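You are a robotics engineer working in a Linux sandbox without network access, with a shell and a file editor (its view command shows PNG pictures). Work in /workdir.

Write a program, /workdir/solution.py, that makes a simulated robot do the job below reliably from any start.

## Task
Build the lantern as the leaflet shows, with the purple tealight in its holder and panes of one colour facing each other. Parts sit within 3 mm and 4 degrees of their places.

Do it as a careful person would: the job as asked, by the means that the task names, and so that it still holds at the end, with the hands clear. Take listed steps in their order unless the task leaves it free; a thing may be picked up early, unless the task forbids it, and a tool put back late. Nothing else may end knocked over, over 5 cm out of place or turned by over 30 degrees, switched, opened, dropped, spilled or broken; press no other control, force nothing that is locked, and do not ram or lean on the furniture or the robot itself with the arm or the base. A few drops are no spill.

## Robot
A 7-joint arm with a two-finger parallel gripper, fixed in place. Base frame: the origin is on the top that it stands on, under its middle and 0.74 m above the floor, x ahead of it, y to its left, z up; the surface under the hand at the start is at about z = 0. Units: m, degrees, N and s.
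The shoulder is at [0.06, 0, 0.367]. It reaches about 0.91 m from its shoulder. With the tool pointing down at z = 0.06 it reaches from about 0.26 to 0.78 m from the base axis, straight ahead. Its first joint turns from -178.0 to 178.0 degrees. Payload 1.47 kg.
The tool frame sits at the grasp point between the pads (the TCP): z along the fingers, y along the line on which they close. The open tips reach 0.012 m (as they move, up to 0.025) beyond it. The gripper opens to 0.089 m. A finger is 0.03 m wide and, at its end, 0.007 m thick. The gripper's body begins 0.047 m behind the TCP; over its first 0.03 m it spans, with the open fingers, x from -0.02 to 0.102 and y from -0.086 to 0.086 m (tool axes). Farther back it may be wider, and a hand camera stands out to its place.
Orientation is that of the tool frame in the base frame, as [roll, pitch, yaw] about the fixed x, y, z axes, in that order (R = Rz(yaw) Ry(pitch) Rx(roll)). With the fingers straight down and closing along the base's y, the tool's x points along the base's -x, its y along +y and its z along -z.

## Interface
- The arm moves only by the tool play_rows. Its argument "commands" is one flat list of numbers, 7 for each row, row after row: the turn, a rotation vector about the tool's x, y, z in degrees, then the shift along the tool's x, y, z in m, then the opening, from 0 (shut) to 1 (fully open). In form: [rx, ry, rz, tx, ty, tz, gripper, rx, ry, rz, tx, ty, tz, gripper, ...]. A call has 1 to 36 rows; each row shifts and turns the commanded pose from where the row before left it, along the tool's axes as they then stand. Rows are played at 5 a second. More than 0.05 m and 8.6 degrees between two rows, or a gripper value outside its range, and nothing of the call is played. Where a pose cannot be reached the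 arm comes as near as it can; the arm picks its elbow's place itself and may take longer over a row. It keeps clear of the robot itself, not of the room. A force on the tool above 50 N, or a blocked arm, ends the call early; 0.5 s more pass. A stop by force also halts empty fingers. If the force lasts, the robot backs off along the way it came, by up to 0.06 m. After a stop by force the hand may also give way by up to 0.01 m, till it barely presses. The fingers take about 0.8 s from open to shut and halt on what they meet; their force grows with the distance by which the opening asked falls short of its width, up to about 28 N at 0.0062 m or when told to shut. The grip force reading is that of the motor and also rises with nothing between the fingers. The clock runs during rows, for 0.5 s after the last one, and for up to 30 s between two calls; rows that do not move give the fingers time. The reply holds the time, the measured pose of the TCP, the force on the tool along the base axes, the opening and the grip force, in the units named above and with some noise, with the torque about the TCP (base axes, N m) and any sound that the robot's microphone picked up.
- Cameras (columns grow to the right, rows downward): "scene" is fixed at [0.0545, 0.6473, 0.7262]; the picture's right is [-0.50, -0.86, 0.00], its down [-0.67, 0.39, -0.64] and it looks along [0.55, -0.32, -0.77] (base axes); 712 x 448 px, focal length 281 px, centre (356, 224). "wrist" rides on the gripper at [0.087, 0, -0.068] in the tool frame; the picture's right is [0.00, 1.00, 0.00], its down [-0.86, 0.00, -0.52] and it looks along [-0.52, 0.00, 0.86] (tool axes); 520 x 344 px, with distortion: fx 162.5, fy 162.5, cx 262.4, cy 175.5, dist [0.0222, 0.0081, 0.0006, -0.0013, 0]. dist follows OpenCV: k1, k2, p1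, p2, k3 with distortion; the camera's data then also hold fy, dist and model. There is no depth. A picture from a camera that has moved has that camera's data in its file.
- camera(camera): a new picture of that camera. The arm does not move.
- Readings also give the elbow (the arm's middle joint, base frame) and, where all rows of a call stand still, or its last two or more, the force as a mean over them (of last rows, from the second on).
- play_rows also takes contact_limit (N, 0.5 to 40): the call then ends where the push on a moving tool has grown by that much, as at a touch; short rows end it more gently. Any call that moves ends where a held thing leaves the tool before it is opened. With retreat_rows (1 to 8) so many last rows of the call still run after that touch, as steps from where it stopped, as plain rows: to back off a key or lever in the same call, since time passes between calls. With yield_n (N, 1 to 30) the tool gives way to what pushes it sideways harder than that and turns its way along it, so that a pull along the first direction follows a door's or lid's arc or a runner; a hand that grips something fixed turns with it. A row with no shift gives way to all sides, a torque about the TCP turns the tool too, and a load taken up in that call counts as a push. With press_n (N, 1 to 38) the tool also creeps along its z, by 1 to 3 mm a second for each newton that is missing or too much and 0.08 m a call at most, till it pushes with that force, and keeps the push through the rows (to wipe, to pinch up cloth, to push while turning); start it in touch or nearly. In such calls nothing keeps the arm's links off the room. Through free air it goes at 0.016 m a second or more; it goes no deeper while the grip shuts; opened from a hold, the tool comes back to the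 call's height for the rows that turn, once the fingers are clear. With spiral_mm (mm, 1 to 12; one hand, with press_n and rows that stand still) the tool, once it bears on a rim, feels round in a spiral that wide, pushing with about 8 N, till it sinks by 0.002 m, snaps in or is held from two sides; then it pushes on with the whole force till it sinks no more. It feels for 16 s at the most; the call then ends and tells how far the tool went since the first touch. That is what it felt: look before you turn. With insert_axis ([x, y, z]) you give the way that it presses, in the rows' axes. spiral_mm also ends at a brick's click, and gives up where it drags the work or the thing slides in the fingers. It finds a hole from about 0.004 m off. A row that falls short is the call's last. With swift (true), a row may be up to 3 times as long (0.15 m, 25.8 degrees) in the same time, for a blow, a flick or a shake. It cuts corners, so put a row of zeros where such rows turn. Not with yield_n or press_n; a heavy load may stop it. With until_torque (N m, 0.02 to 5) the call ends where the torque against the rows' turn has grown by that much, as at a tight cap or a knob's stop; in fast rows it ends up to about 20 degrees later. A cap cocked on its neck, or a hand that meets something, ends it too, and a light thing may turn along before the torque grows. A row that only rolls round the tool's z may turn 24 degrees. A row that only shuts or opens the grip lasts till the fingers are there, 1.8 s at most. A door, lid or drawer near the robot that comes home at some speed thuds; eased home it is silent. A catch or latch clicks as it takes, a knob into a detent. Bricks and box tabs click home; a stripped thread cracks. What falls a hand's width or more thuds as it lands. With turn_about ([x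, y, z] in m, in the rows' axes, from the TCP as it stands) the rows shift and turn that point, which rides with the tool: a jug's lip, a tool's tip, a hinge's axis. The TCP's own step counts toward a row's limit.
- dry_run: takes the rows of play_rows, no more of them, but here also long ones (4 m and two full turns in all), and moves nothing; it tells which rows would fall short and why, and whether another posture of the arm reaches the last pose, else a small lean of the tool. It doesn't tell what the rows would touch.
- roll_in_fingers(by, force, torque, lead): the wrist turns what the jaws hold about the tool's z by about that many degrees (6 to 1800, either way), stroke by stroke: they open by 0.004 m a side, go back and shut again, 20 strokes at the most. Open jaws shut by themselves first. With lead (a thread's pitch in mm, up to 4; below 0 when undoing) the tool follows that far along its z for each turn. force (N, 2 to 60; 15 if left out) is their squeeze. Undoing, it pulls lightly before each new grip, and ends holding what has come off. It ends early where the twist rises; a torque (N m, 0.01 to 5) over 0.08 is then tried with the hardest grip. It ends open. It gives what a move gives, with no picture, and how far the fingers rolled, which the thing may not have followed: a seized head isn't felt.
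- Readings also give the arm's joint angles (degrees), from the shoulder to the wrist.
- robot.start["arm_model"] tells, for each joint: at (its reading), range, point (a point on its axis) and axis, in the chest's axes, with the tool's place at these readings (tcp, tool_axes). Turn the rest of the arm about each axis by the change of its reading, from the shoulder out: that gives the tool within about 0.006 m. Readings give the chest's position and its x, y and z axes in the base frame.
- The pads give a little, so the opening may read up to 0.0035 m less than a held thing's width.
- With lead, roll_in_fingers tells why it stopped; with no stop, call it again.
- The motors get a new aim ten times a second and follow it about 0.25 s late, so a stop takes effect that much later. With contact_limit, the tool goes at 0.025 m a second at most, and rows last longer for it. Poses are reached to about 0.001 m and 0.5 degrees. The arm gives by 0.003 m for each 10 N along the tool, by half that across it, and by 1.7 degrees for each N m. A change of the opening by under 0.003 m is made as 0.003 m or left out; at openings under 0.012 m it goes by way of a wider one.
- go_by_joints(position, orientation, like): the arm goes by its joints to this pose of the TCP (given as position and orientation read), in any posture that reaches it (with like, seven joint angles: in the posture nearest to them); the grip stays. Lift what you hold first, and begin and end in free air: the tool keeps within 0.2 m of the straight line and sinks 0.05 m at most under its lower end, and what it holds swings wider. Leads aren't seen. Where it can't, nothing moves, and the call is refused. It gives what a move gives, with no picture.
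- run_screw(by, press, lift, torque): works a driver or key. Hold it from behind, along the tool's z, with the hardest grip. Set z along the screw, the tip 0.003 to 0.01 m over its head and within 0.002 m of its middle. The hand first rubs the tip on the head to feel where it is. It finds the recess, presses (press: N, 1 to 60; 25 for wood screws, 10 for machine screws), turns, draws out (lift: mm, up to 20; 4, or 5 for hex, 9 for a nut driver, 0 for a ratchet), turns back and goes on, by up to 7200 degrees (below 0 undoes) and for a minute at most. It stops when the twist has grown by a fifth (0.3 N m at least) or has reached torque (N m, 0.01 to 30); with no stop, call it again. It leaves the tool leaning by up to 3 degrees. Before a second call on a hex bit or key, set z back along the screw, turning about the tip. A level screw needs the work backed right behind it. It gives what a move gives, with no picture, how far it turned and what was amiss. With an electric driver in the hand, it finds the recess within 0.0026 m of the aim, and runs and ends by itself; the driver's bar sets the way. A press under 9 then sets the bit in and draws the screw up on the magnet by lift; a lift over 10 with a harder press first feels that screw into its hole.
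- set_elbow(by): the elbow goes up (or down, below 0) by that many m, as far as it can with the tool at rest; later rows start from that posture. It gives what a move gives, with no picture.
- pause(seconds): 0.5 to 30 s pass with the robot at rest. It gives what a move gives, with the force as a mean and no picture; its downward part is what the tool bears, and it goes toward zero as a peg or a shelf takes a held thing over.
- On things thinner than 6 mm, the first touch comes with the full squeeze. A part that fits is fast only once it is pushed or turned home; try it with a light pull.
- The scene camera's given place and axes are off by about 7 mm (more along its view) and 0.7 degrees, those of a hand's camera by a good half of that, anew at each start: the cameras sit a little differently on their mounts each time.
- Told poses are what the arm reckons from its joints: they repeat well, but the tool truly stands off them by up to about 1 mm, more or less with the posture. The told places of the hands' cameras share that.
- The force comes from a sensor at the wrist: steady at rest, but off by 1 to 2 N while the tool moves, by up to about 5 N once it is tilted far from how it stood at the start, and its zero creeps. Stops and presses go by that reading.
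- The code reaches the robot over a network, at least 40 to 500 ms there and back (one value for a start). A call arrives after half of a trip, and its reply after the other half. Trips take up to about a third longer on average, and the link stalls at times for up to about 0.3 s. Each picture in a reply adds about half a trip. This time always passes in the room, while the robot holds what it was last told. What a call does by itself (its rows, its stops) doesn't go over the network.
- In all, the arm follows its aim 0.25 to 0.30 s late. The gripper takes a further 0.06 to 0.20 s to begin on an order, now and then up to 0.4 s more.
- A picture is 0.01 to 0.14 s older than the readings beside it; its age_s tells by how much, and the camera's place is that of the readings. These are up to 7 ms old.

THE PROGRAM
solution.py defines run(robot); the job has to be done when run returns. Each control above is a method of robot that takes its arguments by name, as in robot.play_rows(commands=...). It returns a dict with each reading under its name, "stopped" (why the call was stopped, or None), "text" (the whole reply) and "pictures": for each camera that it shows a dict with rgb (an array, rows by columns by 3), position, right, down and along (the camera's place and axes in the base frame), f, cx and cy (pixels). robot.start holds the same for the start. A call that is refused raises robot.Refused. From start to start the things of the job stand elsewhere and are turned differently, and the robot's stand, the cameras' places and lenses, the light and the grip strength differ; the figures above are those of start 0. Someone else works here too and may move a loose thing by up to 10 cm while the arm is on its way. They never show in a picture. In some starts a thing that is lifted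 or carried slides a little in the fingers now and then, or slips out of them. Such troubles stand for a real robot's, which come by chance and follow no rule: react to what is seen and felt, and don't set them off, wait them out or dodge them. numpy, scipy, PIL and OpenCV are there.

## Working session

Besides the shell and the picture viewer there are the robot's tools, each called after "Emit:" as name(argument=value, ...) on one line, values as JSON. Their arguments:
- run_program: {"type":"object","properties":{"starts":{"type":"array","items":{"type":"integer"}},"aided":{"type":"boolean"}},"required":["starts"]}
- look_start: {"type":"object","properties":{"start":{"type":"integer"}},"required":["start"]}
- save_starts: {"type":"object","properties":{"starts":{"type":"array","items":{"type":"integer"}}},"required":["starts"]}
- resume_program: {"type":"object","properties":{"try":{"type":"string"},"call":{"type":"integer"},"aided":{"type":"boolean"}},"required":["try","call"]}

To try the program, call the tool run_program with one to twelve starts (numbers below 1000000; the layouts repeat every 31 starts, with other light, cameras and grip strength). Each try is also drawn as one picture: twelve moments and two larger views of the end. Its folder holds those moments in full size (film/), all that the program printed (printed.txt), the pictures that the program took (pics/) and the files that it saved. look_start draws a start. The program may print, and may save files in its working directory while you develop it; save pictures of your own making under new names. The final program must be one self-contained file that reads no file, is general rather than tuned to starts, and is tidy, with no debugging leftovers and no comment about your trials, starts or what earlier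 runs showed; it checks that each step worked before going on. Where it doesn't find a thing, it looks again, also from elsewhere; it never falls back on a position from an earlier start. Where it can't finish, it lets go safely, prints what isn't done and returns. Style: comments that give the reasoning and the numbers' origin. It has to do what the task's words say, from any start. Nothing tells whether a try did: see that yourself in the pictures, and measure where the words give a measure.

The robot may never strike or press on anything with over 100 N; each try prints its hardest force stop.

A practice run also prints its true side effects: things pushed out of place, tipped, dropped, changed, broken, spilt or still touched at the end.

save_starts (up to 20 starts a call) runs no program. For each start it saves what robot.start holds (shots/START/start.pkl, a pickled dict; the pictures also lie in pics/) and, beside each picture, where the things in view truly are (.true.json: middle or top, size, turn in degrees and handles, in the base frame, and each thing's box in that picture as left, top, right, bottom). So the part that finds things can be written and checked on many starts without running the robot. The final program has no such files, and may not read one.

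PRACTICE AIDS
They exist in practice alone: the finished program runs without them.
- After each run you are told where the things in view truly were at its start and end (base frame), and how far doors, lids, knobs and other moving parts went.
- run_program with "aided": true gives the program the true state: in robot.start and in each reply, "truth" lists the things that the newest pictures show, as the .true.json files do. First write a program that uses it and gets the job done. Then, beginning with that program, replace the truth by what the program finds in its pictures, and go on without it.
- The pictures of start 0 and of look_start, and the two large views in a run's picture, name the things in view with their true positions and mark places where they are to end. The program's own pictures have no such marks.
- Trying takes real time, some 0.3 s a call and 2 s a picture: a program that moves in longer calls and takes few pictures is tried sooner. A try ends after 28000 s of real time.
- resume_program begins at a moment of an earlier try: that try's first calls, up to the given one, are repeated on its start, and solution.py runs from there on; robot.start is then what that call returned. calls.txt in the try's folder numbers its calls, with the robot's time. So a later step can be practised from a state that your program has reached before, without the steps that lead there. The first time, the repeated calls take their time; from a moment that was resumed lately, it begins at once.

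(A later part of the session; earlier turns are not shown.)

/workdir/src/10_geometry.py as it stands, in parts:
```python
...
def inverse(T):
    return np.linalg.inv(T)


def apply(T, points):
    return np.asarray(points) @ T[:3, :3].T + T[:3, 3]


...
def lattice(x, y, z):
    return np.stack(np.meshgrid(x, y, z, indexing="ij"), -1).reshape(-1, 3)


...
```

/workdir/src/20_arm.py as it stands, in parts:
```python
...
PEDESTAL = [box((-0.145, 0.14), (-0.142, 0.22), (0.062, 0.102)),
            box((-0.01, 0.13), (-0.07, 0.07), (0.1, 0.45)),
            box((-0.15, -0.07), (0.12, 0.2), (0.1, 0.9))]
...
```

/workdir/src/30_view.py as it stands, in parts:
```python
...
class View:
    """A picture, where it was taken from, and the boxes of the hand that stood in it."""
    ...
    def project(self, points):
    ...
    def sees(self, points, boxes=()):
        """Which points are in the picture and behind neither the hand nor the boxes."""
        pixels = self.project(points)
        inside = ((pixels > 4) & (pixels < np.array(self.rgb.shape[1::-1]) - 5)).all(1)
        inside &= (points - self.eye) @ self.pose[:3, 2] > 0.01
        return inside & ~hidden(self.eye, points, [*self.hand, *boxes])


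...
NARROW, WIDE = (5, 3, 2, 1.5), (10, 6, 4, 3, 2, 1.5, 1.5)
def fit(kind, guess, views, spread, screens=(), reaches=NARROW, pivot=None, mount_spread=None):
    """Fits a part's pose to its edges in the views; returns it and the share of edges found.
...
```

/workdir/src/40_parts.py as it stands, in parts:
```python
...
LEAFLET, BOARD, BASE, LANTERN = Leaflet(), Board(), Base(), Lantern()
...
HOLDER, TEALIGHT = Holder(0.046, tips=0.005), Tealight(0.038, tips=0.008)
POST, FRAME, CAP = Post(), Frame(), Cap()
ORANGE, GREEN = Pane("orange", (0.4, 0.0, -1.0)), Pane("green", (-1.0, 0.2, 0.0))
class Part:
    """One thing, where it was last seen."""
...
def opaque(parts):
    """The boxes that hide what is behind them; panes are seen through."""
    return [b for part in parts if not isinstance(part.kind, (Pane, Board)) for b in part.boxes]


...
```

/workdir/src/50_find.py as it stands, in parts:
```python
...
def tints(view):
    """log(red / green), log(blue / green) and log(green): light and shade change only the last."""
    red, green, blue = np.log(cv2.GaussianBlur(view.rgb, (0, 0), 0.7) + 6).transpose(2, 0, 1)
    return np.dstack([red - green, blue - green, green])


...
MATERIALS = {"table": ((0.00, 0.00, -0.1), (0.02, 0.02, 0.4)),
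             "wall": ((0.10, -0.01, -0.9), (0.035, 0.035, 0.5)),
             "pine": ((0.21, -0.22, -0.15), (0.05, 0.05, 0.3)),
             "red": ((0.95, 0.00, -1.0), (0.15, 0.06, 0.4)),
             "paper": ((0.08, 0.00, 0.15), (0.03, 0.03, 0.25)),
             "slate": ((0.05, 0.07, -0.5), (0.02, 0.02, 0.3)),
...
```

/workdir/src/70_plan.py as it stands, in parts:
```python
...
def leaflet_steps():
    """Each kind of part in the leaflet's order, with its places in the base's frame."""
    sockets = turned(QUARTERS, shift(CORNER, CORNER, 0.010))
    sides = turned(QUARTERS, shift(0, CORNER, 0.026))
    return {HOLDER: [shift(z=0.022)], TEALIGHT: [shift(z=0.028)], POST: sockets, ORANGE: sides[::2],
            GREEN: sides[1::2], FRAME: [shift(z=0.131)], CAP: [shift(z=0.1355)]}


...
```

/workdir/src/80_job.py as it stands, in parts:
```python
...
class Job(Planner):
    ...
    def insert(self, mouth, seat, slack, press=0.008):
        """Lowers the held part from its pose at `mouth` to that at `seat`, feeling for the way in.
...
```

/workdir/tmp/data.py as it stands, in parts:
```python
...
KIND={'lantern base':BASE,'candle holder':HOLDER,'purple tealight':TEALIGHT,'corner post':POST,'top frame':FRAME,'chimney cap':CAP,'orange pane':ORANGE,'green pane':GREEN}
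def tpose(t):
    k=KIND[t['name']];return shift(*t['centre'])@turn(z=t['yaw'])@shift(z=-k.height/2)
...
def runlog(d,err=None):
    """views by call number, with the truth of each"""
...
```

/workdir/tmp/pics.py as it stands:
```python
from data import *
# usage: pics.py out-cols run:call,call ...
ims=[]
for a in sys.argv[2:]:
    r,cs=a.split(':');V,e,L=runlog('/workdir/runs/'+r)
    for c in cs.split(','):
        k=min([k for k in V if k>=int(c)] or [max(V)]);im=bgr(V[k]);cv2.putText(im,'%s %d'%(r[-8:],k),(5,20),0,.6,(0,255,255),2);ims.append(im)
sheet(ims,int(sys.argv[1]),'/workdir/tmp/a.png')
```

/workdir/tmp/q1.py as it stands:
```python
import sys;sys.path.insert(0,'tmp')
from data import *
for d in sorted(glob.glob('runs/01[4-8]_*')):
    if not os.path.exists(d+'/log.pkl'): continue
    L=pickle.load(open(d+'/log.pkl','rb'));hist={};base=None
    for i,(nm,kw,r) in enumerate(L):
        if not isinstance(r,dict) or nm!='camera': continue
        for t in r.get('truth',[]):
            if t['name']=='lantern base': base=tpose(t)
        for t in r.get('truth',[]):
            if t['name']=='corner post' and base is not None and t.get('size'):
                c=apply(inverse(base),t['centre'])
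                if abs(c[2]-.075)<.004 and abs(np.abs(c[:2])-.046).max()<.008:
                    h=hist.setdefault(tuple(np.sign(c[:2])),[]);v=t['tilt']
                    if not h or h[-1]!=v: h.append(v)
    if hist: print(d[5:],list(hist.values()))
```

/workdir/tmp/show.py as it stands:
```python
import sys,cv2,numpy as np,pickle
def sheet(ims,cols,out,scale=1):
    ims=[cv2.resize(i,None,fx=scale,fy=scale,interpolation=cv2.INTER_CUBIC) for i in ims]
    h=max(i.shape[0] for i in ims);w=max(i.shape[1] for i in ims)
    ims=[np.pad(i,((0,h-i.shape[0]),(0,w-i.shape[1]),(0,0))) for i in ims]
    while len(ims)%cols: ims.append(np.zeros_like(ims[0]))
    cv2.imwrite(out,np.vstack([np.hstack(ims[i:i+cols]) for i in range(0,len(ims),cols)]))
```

```bash
cd /workdir && sed -i 's/01\[4-8\]_/01[0-2]_/' tmp/q1.py && python tmp/q1.py; grep -E "pinch|tops|try" runs/012_start7/notes.txt runs/012_start4/notes.txt runs/011_start15/notes.txt | cut -d: -f2 | cut -c1-90 | head -50; ls runs | head -20 | tr '\n' ' '
```

```text
011_start15 [[1, 0, 3, 0], [0, 2, 0], [0, 3, 2, 3, 1], [1, 0, 3, 0]]
012_start4 [[0], [0], [0], [0]]
012_start5 [[0], [0]]
012_start7 [[0, 1, 0], [0, 2, 0], [0], [0]]
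51 try 0 0 True depth 1.51 [-0.0 0.0 0.0]
58 try 1 0 True depth 2.61 [0.0 -0.1 0.0]
109 try 0 0 False depth 5.09 [0.1 -0.1 0.0]
149 try 0 0 False depth 5.07 [0.0 -0.0 0.0]
179 try 0 0 False depth 4.42 [-0.1 -0.0 0.0]
221 try 0 0 False depth 4.68 [-0.1 -0.2 0.0]
255 try 0 0 False depth 4.53 [0.2 0.0 0.0]
284 tops [1.3 -0.1] [0.2 0.7]
286 try 0 0 False depth 4.45 [0.0 -0.0 0.0]
314 tops [0.8 -0.3] [-0.3 -0.4]
324 try 0 0 True depth -2.82 [0.1 -0.0 0.0]
336 try 1 0 False depth 5.28 [0.1 -0.0 0.0]
366 tops [0.7 -1.1] [0.2 -0.3]
374 try 0 0 False depth 5.45 [0.1 -0.0 0.0]
407 tops [-0.6 -1.0] [-1.5 -4.4]
414 try 0 0 False depth 5.20 [0.1 -0.0 0.0]
428 pinched [1.7 -0.3] 0 None 16.90 [0.1 -0.6 0.8]
462 tops [0.8 0.7 0.5 0.7] [-0.5 -0.4 -0.4 -0.5]
467 try 0 0 False depth 5.34 [0.1 0.0 0.0]
505 try 0 0 False depth 5.24 [0.1 0.0 0.0]
44 try 0 0 True depth 2.41 [-0.0 -0.0 0.0]
48 try 1 0 True depth 2.51 [0.0 0.0 -0.0]
86 try 0 0 False depth 5.53 [-0.0 -0.0 0.0]
123 try 0 0 False depth 4.55 [0.1 0.0 0.0]
150 try 0 0 False depth 4.64 [0.0 0.1 0.0]
177 try 0 0 False depth 5.45 [0.0 -0.1 0.0]
214 try 0 0 False depth 5.61 [0.1 -0.1 0.0]
247 tops [0.5 0.2] [0.1 0.1]
251 try 0 0 False depth 4.61 [0.1 0.0 0.0]
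281 tops [-0.3 0.3] [0.4 0.5]
291 try 0 0 False depth 5.19 [0.1 0.1 -0.0]
320 tops [-0.1 0.2] [-0.8 -0.9]
326 try 0 0 False depth 4.89 [0.1 0.0 0.0]
364 tops [-0.0 -0.2] [-0.7 -1.1]
368 try 0 0 False depth 5.50 [0.1 0.0 0.0]
394 tops [-0.2 0.3 0.4 -0.2] [0.9 0.1 1.1 0.7]
396 try 0 0 False depth 4.72 [0.1 0.1 0.0]
432 try 0 0 False depth 4.54 [0.1 0.1 0.0]
51 entry error [-0.2 -0.2 8.7]
88 entry error [0.1 0.3 17.2]
133 entry error [0.2 -0.3 19.5]
169 entry error [0.1 -0.1 19.0]
206 entry error [-0.1 -0.2 18.8]
245 entry error [0.2 0.2 19.4]
274 tops [46.2 0.2 114.1] [-47.1 -2.1 114.2] [46.3 91.7 114.8] [-45.2 92.0 114.5]
277 entry error [-0.2 0.0 121.3]
314 tops [46.6 -92.6 113.9] [-46.4 -92.9 113.7] [46.7 -0.2 113.5] [-45.9 0.0 113.9]
318 entry error [-0.1 0.2 121.1]
354 tops [-46.3 -0.8 114.0] [-46.9 92.4 112.1] [46.5 -4.5 113.4] [45.7 92.1 114.2]
357 entry error [0.0 -0.2 120.7]
002_start1 003_start1 004_start1 005_start1 006_start1 007_start1 008_start0 008_start12 008_start2 009_start10 009_start15 009_start4 009_start5 009_start9 010_start0 011_start15 012_start0 012_start1 012_start2 012_start3 
```

```bash
cd /workdir && cat > tmp/groups.py <<'E'
from data import *
import re
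def mount_of(d):
    m=[l for l in open(d+'/notes.txt') if ' calibrated ' in l][:2][-1]
    v=[float(x) for x in re.findall(r'-?\d+\.\d+',m)[:6]]
    return np.r_[np.array(v[:3])/1000,v[3:]]
def lantern_groups(d):
    """view sets after which the lantern was measured, with the true state"""
    V,e,L=runlog(d,mount_of(d));out=[];keys=sorted(V)
    calls=sorted({int(l.split()[0]) for l in open(d+'/notes.txt') if 'lantern moved' in l})
    for c in calls:
        ks=[k for k in keys if c-13<=k<=c]
        bt=[t for k in ks for t in V[k].truth if t['name']=='lantern base']
        if not bt: continue
        B=tpose(bt[-1]);mid=apply(B,(0,0,.06))
        ks=[k for k in ks if V[k].hand is not None and np.linalg.norm(V[k].project(mid)-(262,175))<150 and np.linalg.norm(V[k].eye-mid)<.36 and L[k-1][2]['finger_gap']>.08]
        if len(ks)<2 or ks[-1]!=c: continue
        truth={}
        for k in ks:
            for t in V[k].truth:
                if t['name'] in KIND: truth[(t['name'],tuple(np.round(t['centre'],2)))]=t
        out.append((c,[V[k] for k in ks],B,list(truth.values())))
    return out
if __name__=='__main__':
    G=[]
    for d in sorted(glob.glob('/workdir/runs/'+sys.argv[1]+'_*')):
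        G+=[(d[-7:],*g) for g in lantern_groups(d)]
    for g in G:
        for v in g[2]: v.rgb=v.rgb.astype(np.uint8); v.__class__=object.__class__ if 0 else v.__class__
    pickle.dump([(n,c,[v.__dict__ for v in vs],B,t) for n,c,vs,B,t in G],open('/workdir/tmp/groups_%s.pkl'%sys.argv[1],'wb'));print(len(G))
def load_groups(r):
    out=[]
    for n,c,ds,B,t in pickle.load(open('/workdir/tmp/groups_%s.pkl'%r,'rb')):
        vs=[]
        for d in ds:
            v=View.__new__(View);v.__dict__.update(d);v.rgb=v.rgb.astype(np.float32);vs.append(v)
        out.append((n,c,vs,B,t))
    return out
E
cd tmp && python groups.py 018 && cat > q2.py <<'E'
from groups import *
from collections import defaultdict
R=defaultdict(list)
play={POST:(1e-4,1e-4,1e-4,1,1,.3)}
for n,c,vs,B,truth in load_groups('018'):
    parts=[Part(KIND[t['name']],tpose(t)) for t in truth if t['tilt'] in (0,1,2,180) and t['name']!='lantern base']
    scr=[*PEDESTAL,*opaque(parts)]
    B2,sb=fit(BASE,B,vs,BASE.spread,scr,NARROW);R['base'].append(sb)
    seats=leaflet_steps();seats[ORANGE]=seats[GREEN]=seats[ORANGE]+seats[GREEN]
    for kind in (HOLDER,TEALIGHT,POST,ORANGE,GREEN):
        for pl in seats[kind]:
            S=B2@pl;m=apply(S,(0,0,kind.middle))
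            near=[t for t in truth if KIND[t['name']] is kind and np.linalg.norm(t['centre']-m)<.03]
            there=[t for t in near if np.linalg.norm(t['centre']-m)<.004]
            if near and not there: continue
            if kind is HOLDER and any(t['name']=='purple tealight' and np.linalg.norm(t['centre']-m)<.03 for t in truth): continue
            sc=[*PEDESTAL,*(B2@np.array(BASE.boxes)),*opaque([p for p in parts if not(p.kind is kind and np.linalg.norm(p.middle-m)<.01)])]
            T,s=fit(kind,S,vs,play.get(kind,(5e-4,5e-4,2e-4,.3,.3,.3)),sc,(3,2,1.5),pivot=S)
            R[kind.name,bool(there)].append(s)
            if kind is POST and there and there[0]['tilt'] in(0,180): R['top'].append(np.abs(apply(inverse(S)@T,(0,0,.13))[:2]).max()*1000)
for k,v in R.items(): print(k,len(v),np.percentile(v,[0,5,25,50,75,95,100]))
E
python q2.py
```

```text
129
base 129 [0.5  0.56 0.83 0.91 0.94 0.99 1.  ]
('holder', True) 8 [0.62 0.63 0.65 0.84 0.87 0.92 0.93]
('tealight', False) 8 [0.   0.   0.02 0.02 0.03 0.06 0.07]
('post', False) 222 [0.   0.1  0.16 0.21 0.24 0.29 0.68]
('orange pane', False) 410 [0.   0.02 0.04 0.07 0.1  0.25 0.58]
('green pane', False) 500 [0.   0.03 0.06 0.09 0.15 0.3  0.41]
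('tealight', True) 121 [0.   0.   0.29 0.54 0.88 0.97 1.  ]
('post', True) 294 [0.   0.52 0.73 0.78 0.86 0.93 0.99]
top 291 [0.   0.24 0.54 0.82 1.15 1.71 3.14]
('orange pane', True) 106 [0.15 0.34 0.38 0.41 0.46 0.61 0.72]
('green pane', True) 16 [0.54 0.54 0.64 0.65 0.71 0.73 0.76]
```

```bash
cd /workdir/tmp && cat > q3.py <<'E'
from groups import *
from collections import defaultdict
R=defaultdict(list);ims=[]
for n,c,vs,B,truth in load_groups('018'):
    parts=[Part(KIND[t['name']],tpose(t)) for t in truth if t['tilt'] in (0,1,2,180) and t['name']!='lantern base']
    scr=[*PEDESTAL,*opaque(parts)]
    if sum(p.kind is POST and np.linalg.norm(p.middle-B[:3,3])<.11 for p in parts)<4: continue
    B2,sb=fit(BASE,B,vs,BASE.spread,scr,NARROW)
    seats=leaflet_steps();seats[ORANGE]=seats[GREEN]=seats[ORANGE]+seats[GREEN]
    tt=[tints(v) for v in vs]
    for kind in (ORANGE,GREEN):
        for pl in seats[kind]:
            S=B2@pl;m=apply(S,(0,0,kind.middle))
            near=[t for t in truth if 'pane' in t['name'] and np.linalg.norm(t['centre']-m)<.03]
            there=[t for t in near if np.linalg.norm(t['centre']-m)<.004]
            if near and not there: continue
            lab='none' if not there else 'same' if KIND[there[0]['name']] is kind else 'other'
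            D=[]
            for v,t in zip(vs,tt):
                e=apply(inverse(S),v.eye)-(0,0,.105);face=abs(e[1])/np.linalg.norm(e[1:])
                if face<.25: continue
                lo,hi=(apply(S,lattice(np.linspace(-.032,.032,17),0.,.105+z)) for z in (-.003-.002/face,.003+.002/face))
                ok=v.sees(lo,scr)&v.sees(hi,scr)
                at=lambda p:t[tuple(v.project(p[ok]).round().astype(int).T[::-1])]
                D+=list(at(lo)-at(hi))
            D=np.array(D)
            if len(D)<5: R['few'].append(len(D));continue
            w=np.array(MATERIALS[kind.material][0][:2]);w=w/(w@w)
            s=np.median(D[:,:2]@w);R[kind.name,lab].append(s)
            if lab=='same': R['vec',kind.name].append(np.median(D,0))
            if (lab=='same' and s<.3) or (lab=='none' and s>.2): print(n,c,kind.name,lab,s,len(D))
for k,v in R.items(): print(k,len(v),np.percentile(v,[0,5,25,50,75,95,100],axis=0).T)
E
python q3.py
```

```text
_start1 579 orange pane same 0.24957894237322711 30
_start1 638 orange pane same 0.24583549931504917 30
_start5 389 orange pane none 0.22108762613464486 17
('orange pane', 'none') 97 [-0.16 -0.03 -0.01 -0.    0.01  0.03  0.22]
('green pane', 'none') 97 [-0.25 -0.05 -0.01  0.    0.03  0.06  0.19]
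('orange pane', 'same') 62 [0.25 0.39 0.53 0.79 0.99 1.04 1.12]
('vec', 'orange pane') 62 [[ 0.09  0.16  0.2   0.33  0.37  0.39  0.43]
 [-0.61 -0.56 -0.53 -0.45 -0.28 -0.17 -0.17]
 [-0.58 -0.56 -0.44 -0.22 -0.15 -0.02  0.07]]
('green pane', 'other') 62 [0.23 0.25 0.5  0.82 0.97 1.03 1.13]
few 2 [0. 0. 0. 0. 0. 0. 0.]
```

```bash
cd /workdir && for s in 0 1 3 5 6 12; do grep -B1 -A1 -E "lantern moved.* 0\.[0-5][0-9]$" runs/018_start$s/notes.txt | grep -E "moved|SETB" | sed "s/^/$s: /" | cut -c1-90; done | head -50; grep -h "expect" runs/018_*/notes.txt | awk '{print $(NF-2), $NF}' | sort -n | head -12 | tr '\n' ';'
```

```text
3: 288   lantern moved [1.5 -2.5 -0.0] 0.10 0.39
3: 288 SETBACK the lantern is not where it was
3: 727   lantern moved [1.6 0.7 -0.0] -0.52 0.37
3: 727 SETBACK the lantern is not where it was
3: 803   lantern moved [0.5 0.2 -0.0] 0.78 0.47
12: 325   lantern moved [-2.5 -4.2 0.0] -0.27 0.40
12: 325 SETBACK the lantern is not where it was
12: 548   lantern moved [-0.6 -0.1 -0.0] -2.28 0.20
12: 548 SETBACK the lantern is not where it was
12: 587   lantern moved [-1.2 -2.4 -0.0] -0.34 0.27
12: 587 SETBACK the lantern is not where it was
12: 615   lantern moved [-3.3 -4.4 -0.0] 2.66 0.30
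12: 615 SETBACK the lantern is not where it was
12: 641   lantern moved [-1.6 -1.0 0.0] -3.40 0.27
12: 641 SETBACK the lantern is not where it was
12: 671   lantern moved [-1.1 -3.5 -0.0] -0.12 0.20
12: 671 SETBACK the lantern is not where it was
12: 699   lantern moved [-2.8 -6.6 0.0] 2.45 0.27
12: 699 SETBACK the lantern is not where it was
12: 725   lantern moved [-1.1 -1.1 0.0] -3.53 0.28
12: 725 SETBACK the lantern is not where it was
12: 755   lantern moved [-1.8 -0.8 -0.0] -0.43 0.25
12: 755 SETBACK the lantern is not where it was
12: 783   lantern moved [-2.8 -3.4 0.0] 3.20 0.27
12: 783 SETBACK the lantern is not where it was
12: 809   lantern moved [-1.2 -2.6 0.0] -1.09 0.26
12: 809 SETBACK the lantern is not where it was
0.22 0.02;0.32 0.81;0.34 0.23;0.36 0.00;0.46 0.01;0.47 0.00;0.48 0.00;0.49 0.93;0.53 0.45;0.54 0.39;0.54 0.68;0.55 0.27;
```

```bash
cd /workdir && python tmp/pics.py 2 018_start3:288,727 018_start12:325,548; grep -B3 -A2 -E "expect.* colour 0\.[0-2]" runs/018_*/notes.txt | cut -c6-130 | grep -E "expect|pick|gripped|SETB"| head -30; sed -n '/^3[0-9][0-9] /p;/^5[0-4][0-9] /p' runs/018_start12/notes.txt | grep -vE "found (h|t|c|o|g)|try" | cut -c1-120 | tail -32
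```

```text
018_start1/notes.txt-382 pick post tool lean 21.50 in part 20.00 at target 20.01 drop 0.00
018_start1/notes.txt:388   expect [-0.9 1.6 -0.9] 0.84 colour 0.27
018_start1/notes.txt-392   gripped 16.10 [0.4 0.1 0.4] [0.2 0.3 0.4] [0.2 -0.5 -0.7]
018_start1/notes.txt-508 pick orange pane tool lean 2.43 in part 0.00 at target 0.02 drop 0.00
018_start1/notes.txt:513   expect [-1.3 -1.5 -0.5] 0.55 colour 0.27
018_start1/notes.txt-522   gripped 3.10 [-0.3 -0.1 0.1] [0.0 0.0 0.0] [0.5 -0.3 -0.1]
018_start1/notes.txt-586 pick orange pane tool lean 8.93 in part 0.00 at target 0.03 drop 0.00
018_start1/notes.txt:590   expect [0.2 0.4 0.1] 0.22 colour 0.02
018_start1/notes.txt-590 SETBACK the orange pane has been moved
018_start1/notes.txt-646 pick orange pane tool lean 1.61 in part 0.00 at target 0.03 drop 0.00
018_start1/notes.txt:651   expect [0.1 0.1 -0.1] 0.66 colour 0.04
018_start1/notes.txt-656   gripped 3.10 [-0.0 0.1 0.4] [0.1 0.1 -0.1] [1.0 0.2 -0.2]
018_start5/notes.txt-355 pick orange pane tool lean 2.23 in part 0.00 at target 0.04 drop 0.00
018_start5/notes.txt:359   expect [-0.5 -0.0 0.5] 0.62 colour 0.24
018_start5/notes.txt-369   gripped 3.10 [0.6 0.2 0.3] [-0.1 0.1 -0.0] [-1.8 -0.6 -0.1]
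018_start5/notes.txt-453 pick orange pane tool lean 1.06 in part 0.00 at target 0.04 drop 0.00
018_start5/notes.txt:458   expect [-0.2 -0.4 -0.2] 0.34 colour 0.23
018_start5/notes.txt-463   gripped 3.10 [0.0 -0.3 -0.1] [0.5 0.2 -0.1] [-0.7 -0.8 0.1]
018_start5/notes.txt-842 pick orange pane tool lean 10.55 in part 10.00 at target 9.95 drop 0.00
018_start5/notes.txt:847   expect [0.4 0.9 0.1] 0.48 colour 0.00
018_start5/notes.txt-851   gripped 2.90 [-0.3 -0.2 -0.4] [0.0 0.2 0.1] [0.1 -0.2 -0.3]
018_start5/notes.txt-1449 pick orange pane tool lean 14.66 in part 70.00 at target 69.98 drop 0.05
018_start5/notes.txt:1454   expect [0.3 0.3 0.1] 0.36 colour 0.00
018_start5/notes.txt-1459   gripped 72.00 [-0.3 0.2 0.5] [-0.1 0.0 0.4] [-1.2 1.3 5.6]
018_start5/notes.txt-1459 SETBACK the jaws did not close on the orange pane as they should
018_start6/notes.txt-699 pick orange pane tool lean 2.37 in part 0.00 at target 0.03 drop 0.00
018_start6/notes.txt:704   expect [-0.0 0.6 0.1] 0.46 colour 0.01
018_start6/notes.txt-706   gripped 2.70 [0.1 -0.1 0.3] [-0.2 0.0 0.1] [0.4 -1.3 0.4]
018_start6/notes.txt-934 pick orange pane tool lean 7.24 in part 0.00 at target 0.05 drop 0.00
018_start6/notes.txt:939   expect [0.1 -1.6 -0.2] 0.47 colour 0.00
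300 found base 0.45/<-1 0 0 L0/0 y-0>
300 found post 0.40/<-1 -0 -2 L0/0 y3> 0.40/<0 -0 -1 L0/1 y-4> 0.33/<-1 -0 -0 L0/0 y154> 0.24/<0 2 -1 L1/0 y-29>
305   lantern moved [0.1 0.2 0.0] 0.00 1.00
311 measured post 0.92 colour 0.78 <-0 -0 0 L0/0 y176> 2
311   grooves 0.21 <-0 -0 0 L0/0 y176>
311   misfit 0.63 4.42
311   plans 52 0.15
311 pick post tool lean 0.42 in part 0.00 at target 0.01 drop 0.00
316   expect [0.6 0.8 -0.3] 0.82 colour 0.89
320   gripped 16.30 [-0.2 -0.1 -0.2] [0.1 0.1 0.1] [-0.3 0.7 0.6]
325   lantern moved [-2.5 -4.2 0.0] -0.27 0.40
325 SETBACK the lantern is not where it was
518 measured post 0.77 colour 0.70 <1 -1 0 L1/0 y-180> 2
518   grooves 0.07 <1 -1 0 L1/0 y-180>
518   lantern moved [-0.3 0.2 -0.1] 0.07 0.88
518   misfit 2.98 1.55
525 measured post 0.84 colour 0.60 <1 1 0 L0/0 y173> 2
525   grooves 0.47 <1 1 0 L0/0 y173>
525   plans 36 0.34
525 pick post tool lean 0.45 in part 0.00 at target 0.01 drop 0.00
530   expect [-0.3 1.0 -0.1] 0.74 colour 0.46
540   gripped 16.30 [0.6 -0.1 -0.5] [0.0 -0.0 -0.1] [-0.4 -0.1 0.3]
548   lantern moved [-0.6 -0.1 -0.0] -2.28 0.20
548 SETBACK the lantern is not where it was
```

View /workdir/tmp/a.png

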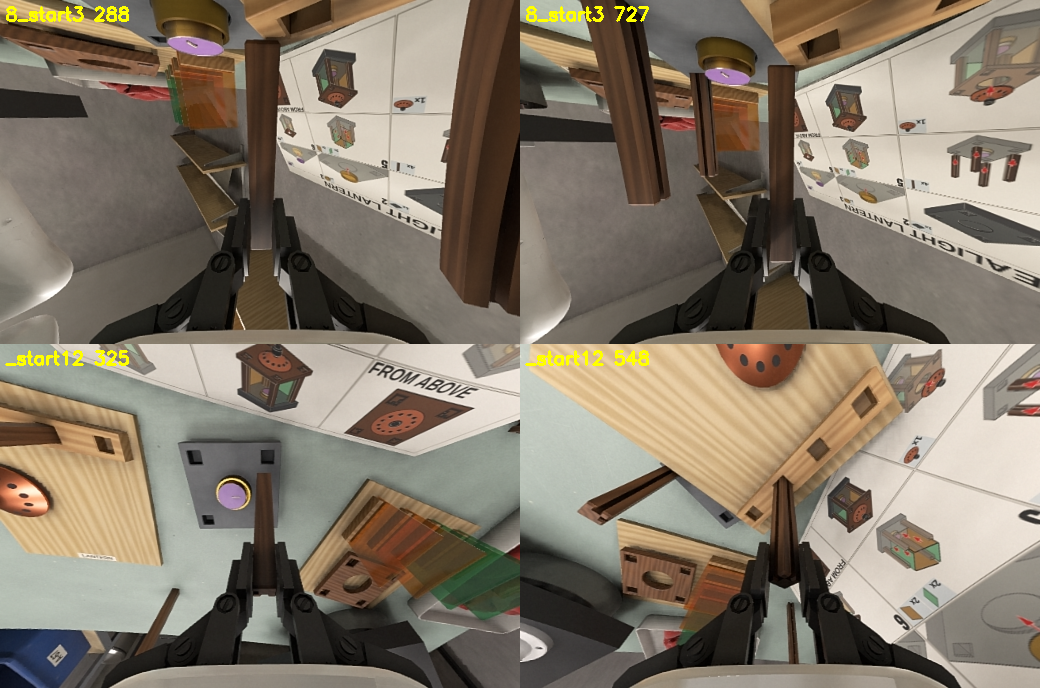

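```bash
cd /workdir && python - <<'E'
import sys;sys.path.insert(0,'tmp')
from data import *
for s in (0,1,3,5,6,12):
    L=pickle.load(open(f'runs/018_start{s}/log.pkl','rb'))
    out=[]
    for l in open(f'runs/018_start{s}/notes.txt'):
        if ' gripped ' in l:
            i=int(l.split()[0]);a,b,c=(L[j][2] for j in (i-1,i,i+1))
            if not all(isinstance(x,dict) and 'force' in x for x in (a,b,c)) or c['finger_gap']>b['finger_gap']+.003: continue
            f=lambda x,k:np.array(x[k])-a[k]
            out.append('%d g%.1f tz%.2f fz%.1f t%.2f'%(i,b['finger_gap']*1000,f(b,'wrist_torque')[2],f(c,'force')[2],np.linalg.norm(f(c,'wrist_torque'))))
    print(s,' | '.join(out[:16]))
E
```

```text
0 48 g46.0 tz0.01 fz-1.1 t0.04 | 101 g36.3 tz0.00 fz-0.4 t0.05 | 321 g16.8 tz0.20 fz-4.4 t0.14 | 465 g16.0 tz0.00 fz-0.7 t0.01 | 512 g16.0 tz0.00 fz0.1 t0.03 | 556 g16.0 tz0.00 fz-0.2 t0.01 | 682 g16.4 tz0.00 fz-0.4 t0.04
1 56 g45.5 tz0.00 fz-1.4 t0.04 | 107 g36.4 tz0.00 fz-0.7 t0.07 | 162 g37.2 tz0.00 fz0.0 t0.03 | 228 g16.1 tz0.00 fz-0.2 t0.08 | 278 g16.4 tz0.04 fz-0.3 t0.02 | 320 g16.4 tz0.11 fz-0.4 t0.06 | 392 g16.1 tz0.00 fz0.3 t0.13 | 447 g3.1 tz0.38 fz-0.7 t0.06 | 522 g3.1 tz0.26 fz-0.8 t0.01 | 656 g3.1 tz0.43 fz-3.6 t0.24 | 833 g3.1 tz-0.17 fz-0.7 t0.09 | 1189 g3.1 tz-0.16 fz-1.0 t0.04 | 1453 g2.9 tz0.06 fz-0.4 t0.10
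3 44 g45.5 tz0.00 fz-1.3 t0.03 | 144 g37.0 tz0.00 fz-0.1 t0.04 | 195 g16.8 tz0.17 fz-3.8 t0.28 | 279 g16.5 tz0.02 fz-0.3 t0.03 | 341 g15.8 tz0.00 fz-0.3 t0.02 | 593 g15.8 tz-0.01 fz-0.1 t0.04 | 672 g15.8 tz0.00 fz-0.5 t0.04 | 718 g15.8 tz-0.01 fz-0.2 t0.08 | 794 g15.8 tz0.00 fz0.0 t0.06 | 894 g15.8 tz-0.01 fz0.0 t0.06
5 54 g45.5 tz0.01 fz-1.0 t0.02 | 99 g36.9 tz0.01 fz-0.3 t0.05 | 148 g16.4 tz0.00 fz-0.4 t0.01 | 189 g16.1 tz0.01 fz-0.3 t0.01 | 273 g16.1 tz0.00 fz-0.2 t0.04 | 318 g16.1 tz0.00 fz0.0 t0.04 | 369 g3.1 tz-0.40 fz-0.9 t0.04 | 463 g3.1 tz-0.16 fz-0.5 t0.01 | 684 g3.1 tz-0.19 fz-1.0 t0.02 | 757 g3.1 tz-0.21 fz-0.6 t0.04 | 851 g2.9 tz0.01 fz-0.9 t0.04 | 1076 g83.7 tz0.01 fz-0.7 t0.04 | 1117 g3.1 tz-0.11 fz-0.7 t0.02 | 1251 g3.1 tz-0.08 fz-0.8 t0.04
6 52 g45.9 tz0.00 fz-1.3 t0.05 | 103 g36.7 tz0.00 fz-0.4 t0.08 | 216 g16.0 tz0.02 fz-0.3 t0.04 | 328 g16.0 tz0.00 fz-0.1 t0.04 | 381 g16.0 tz0.00 fz-0.2 t0.04 | 434 g16.0 tz0.00 fz0.1 t0.06 | 546 g3.1 tz0.12 fz-0.7 t0.04 | 585 g2.7 tz0.01 fz-0.8 t0.04 | 706 g2.7 tz-0.03 fz-0.4 t0.06
12 47 g45.4 tz-0.01 fz-1.3 t0.04 | 96 g16.0 tz-0.01 fz-0.4 t0.03 | 152 g16.0 tz0.00 fz-0.4 t0.02 | 201 g36.8 tz0.01 fz0.0 t0.04 | 254 g16.0 tz0.00 fz-0.2 t0.03 | 320 g16.3 tz0.11 fz-9.5 t0.39 | 481 g16.0 tz0.00 fz-0.5 t0.01 | 540 g16.3 tz0.12 fz-3.9 t0.14
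```

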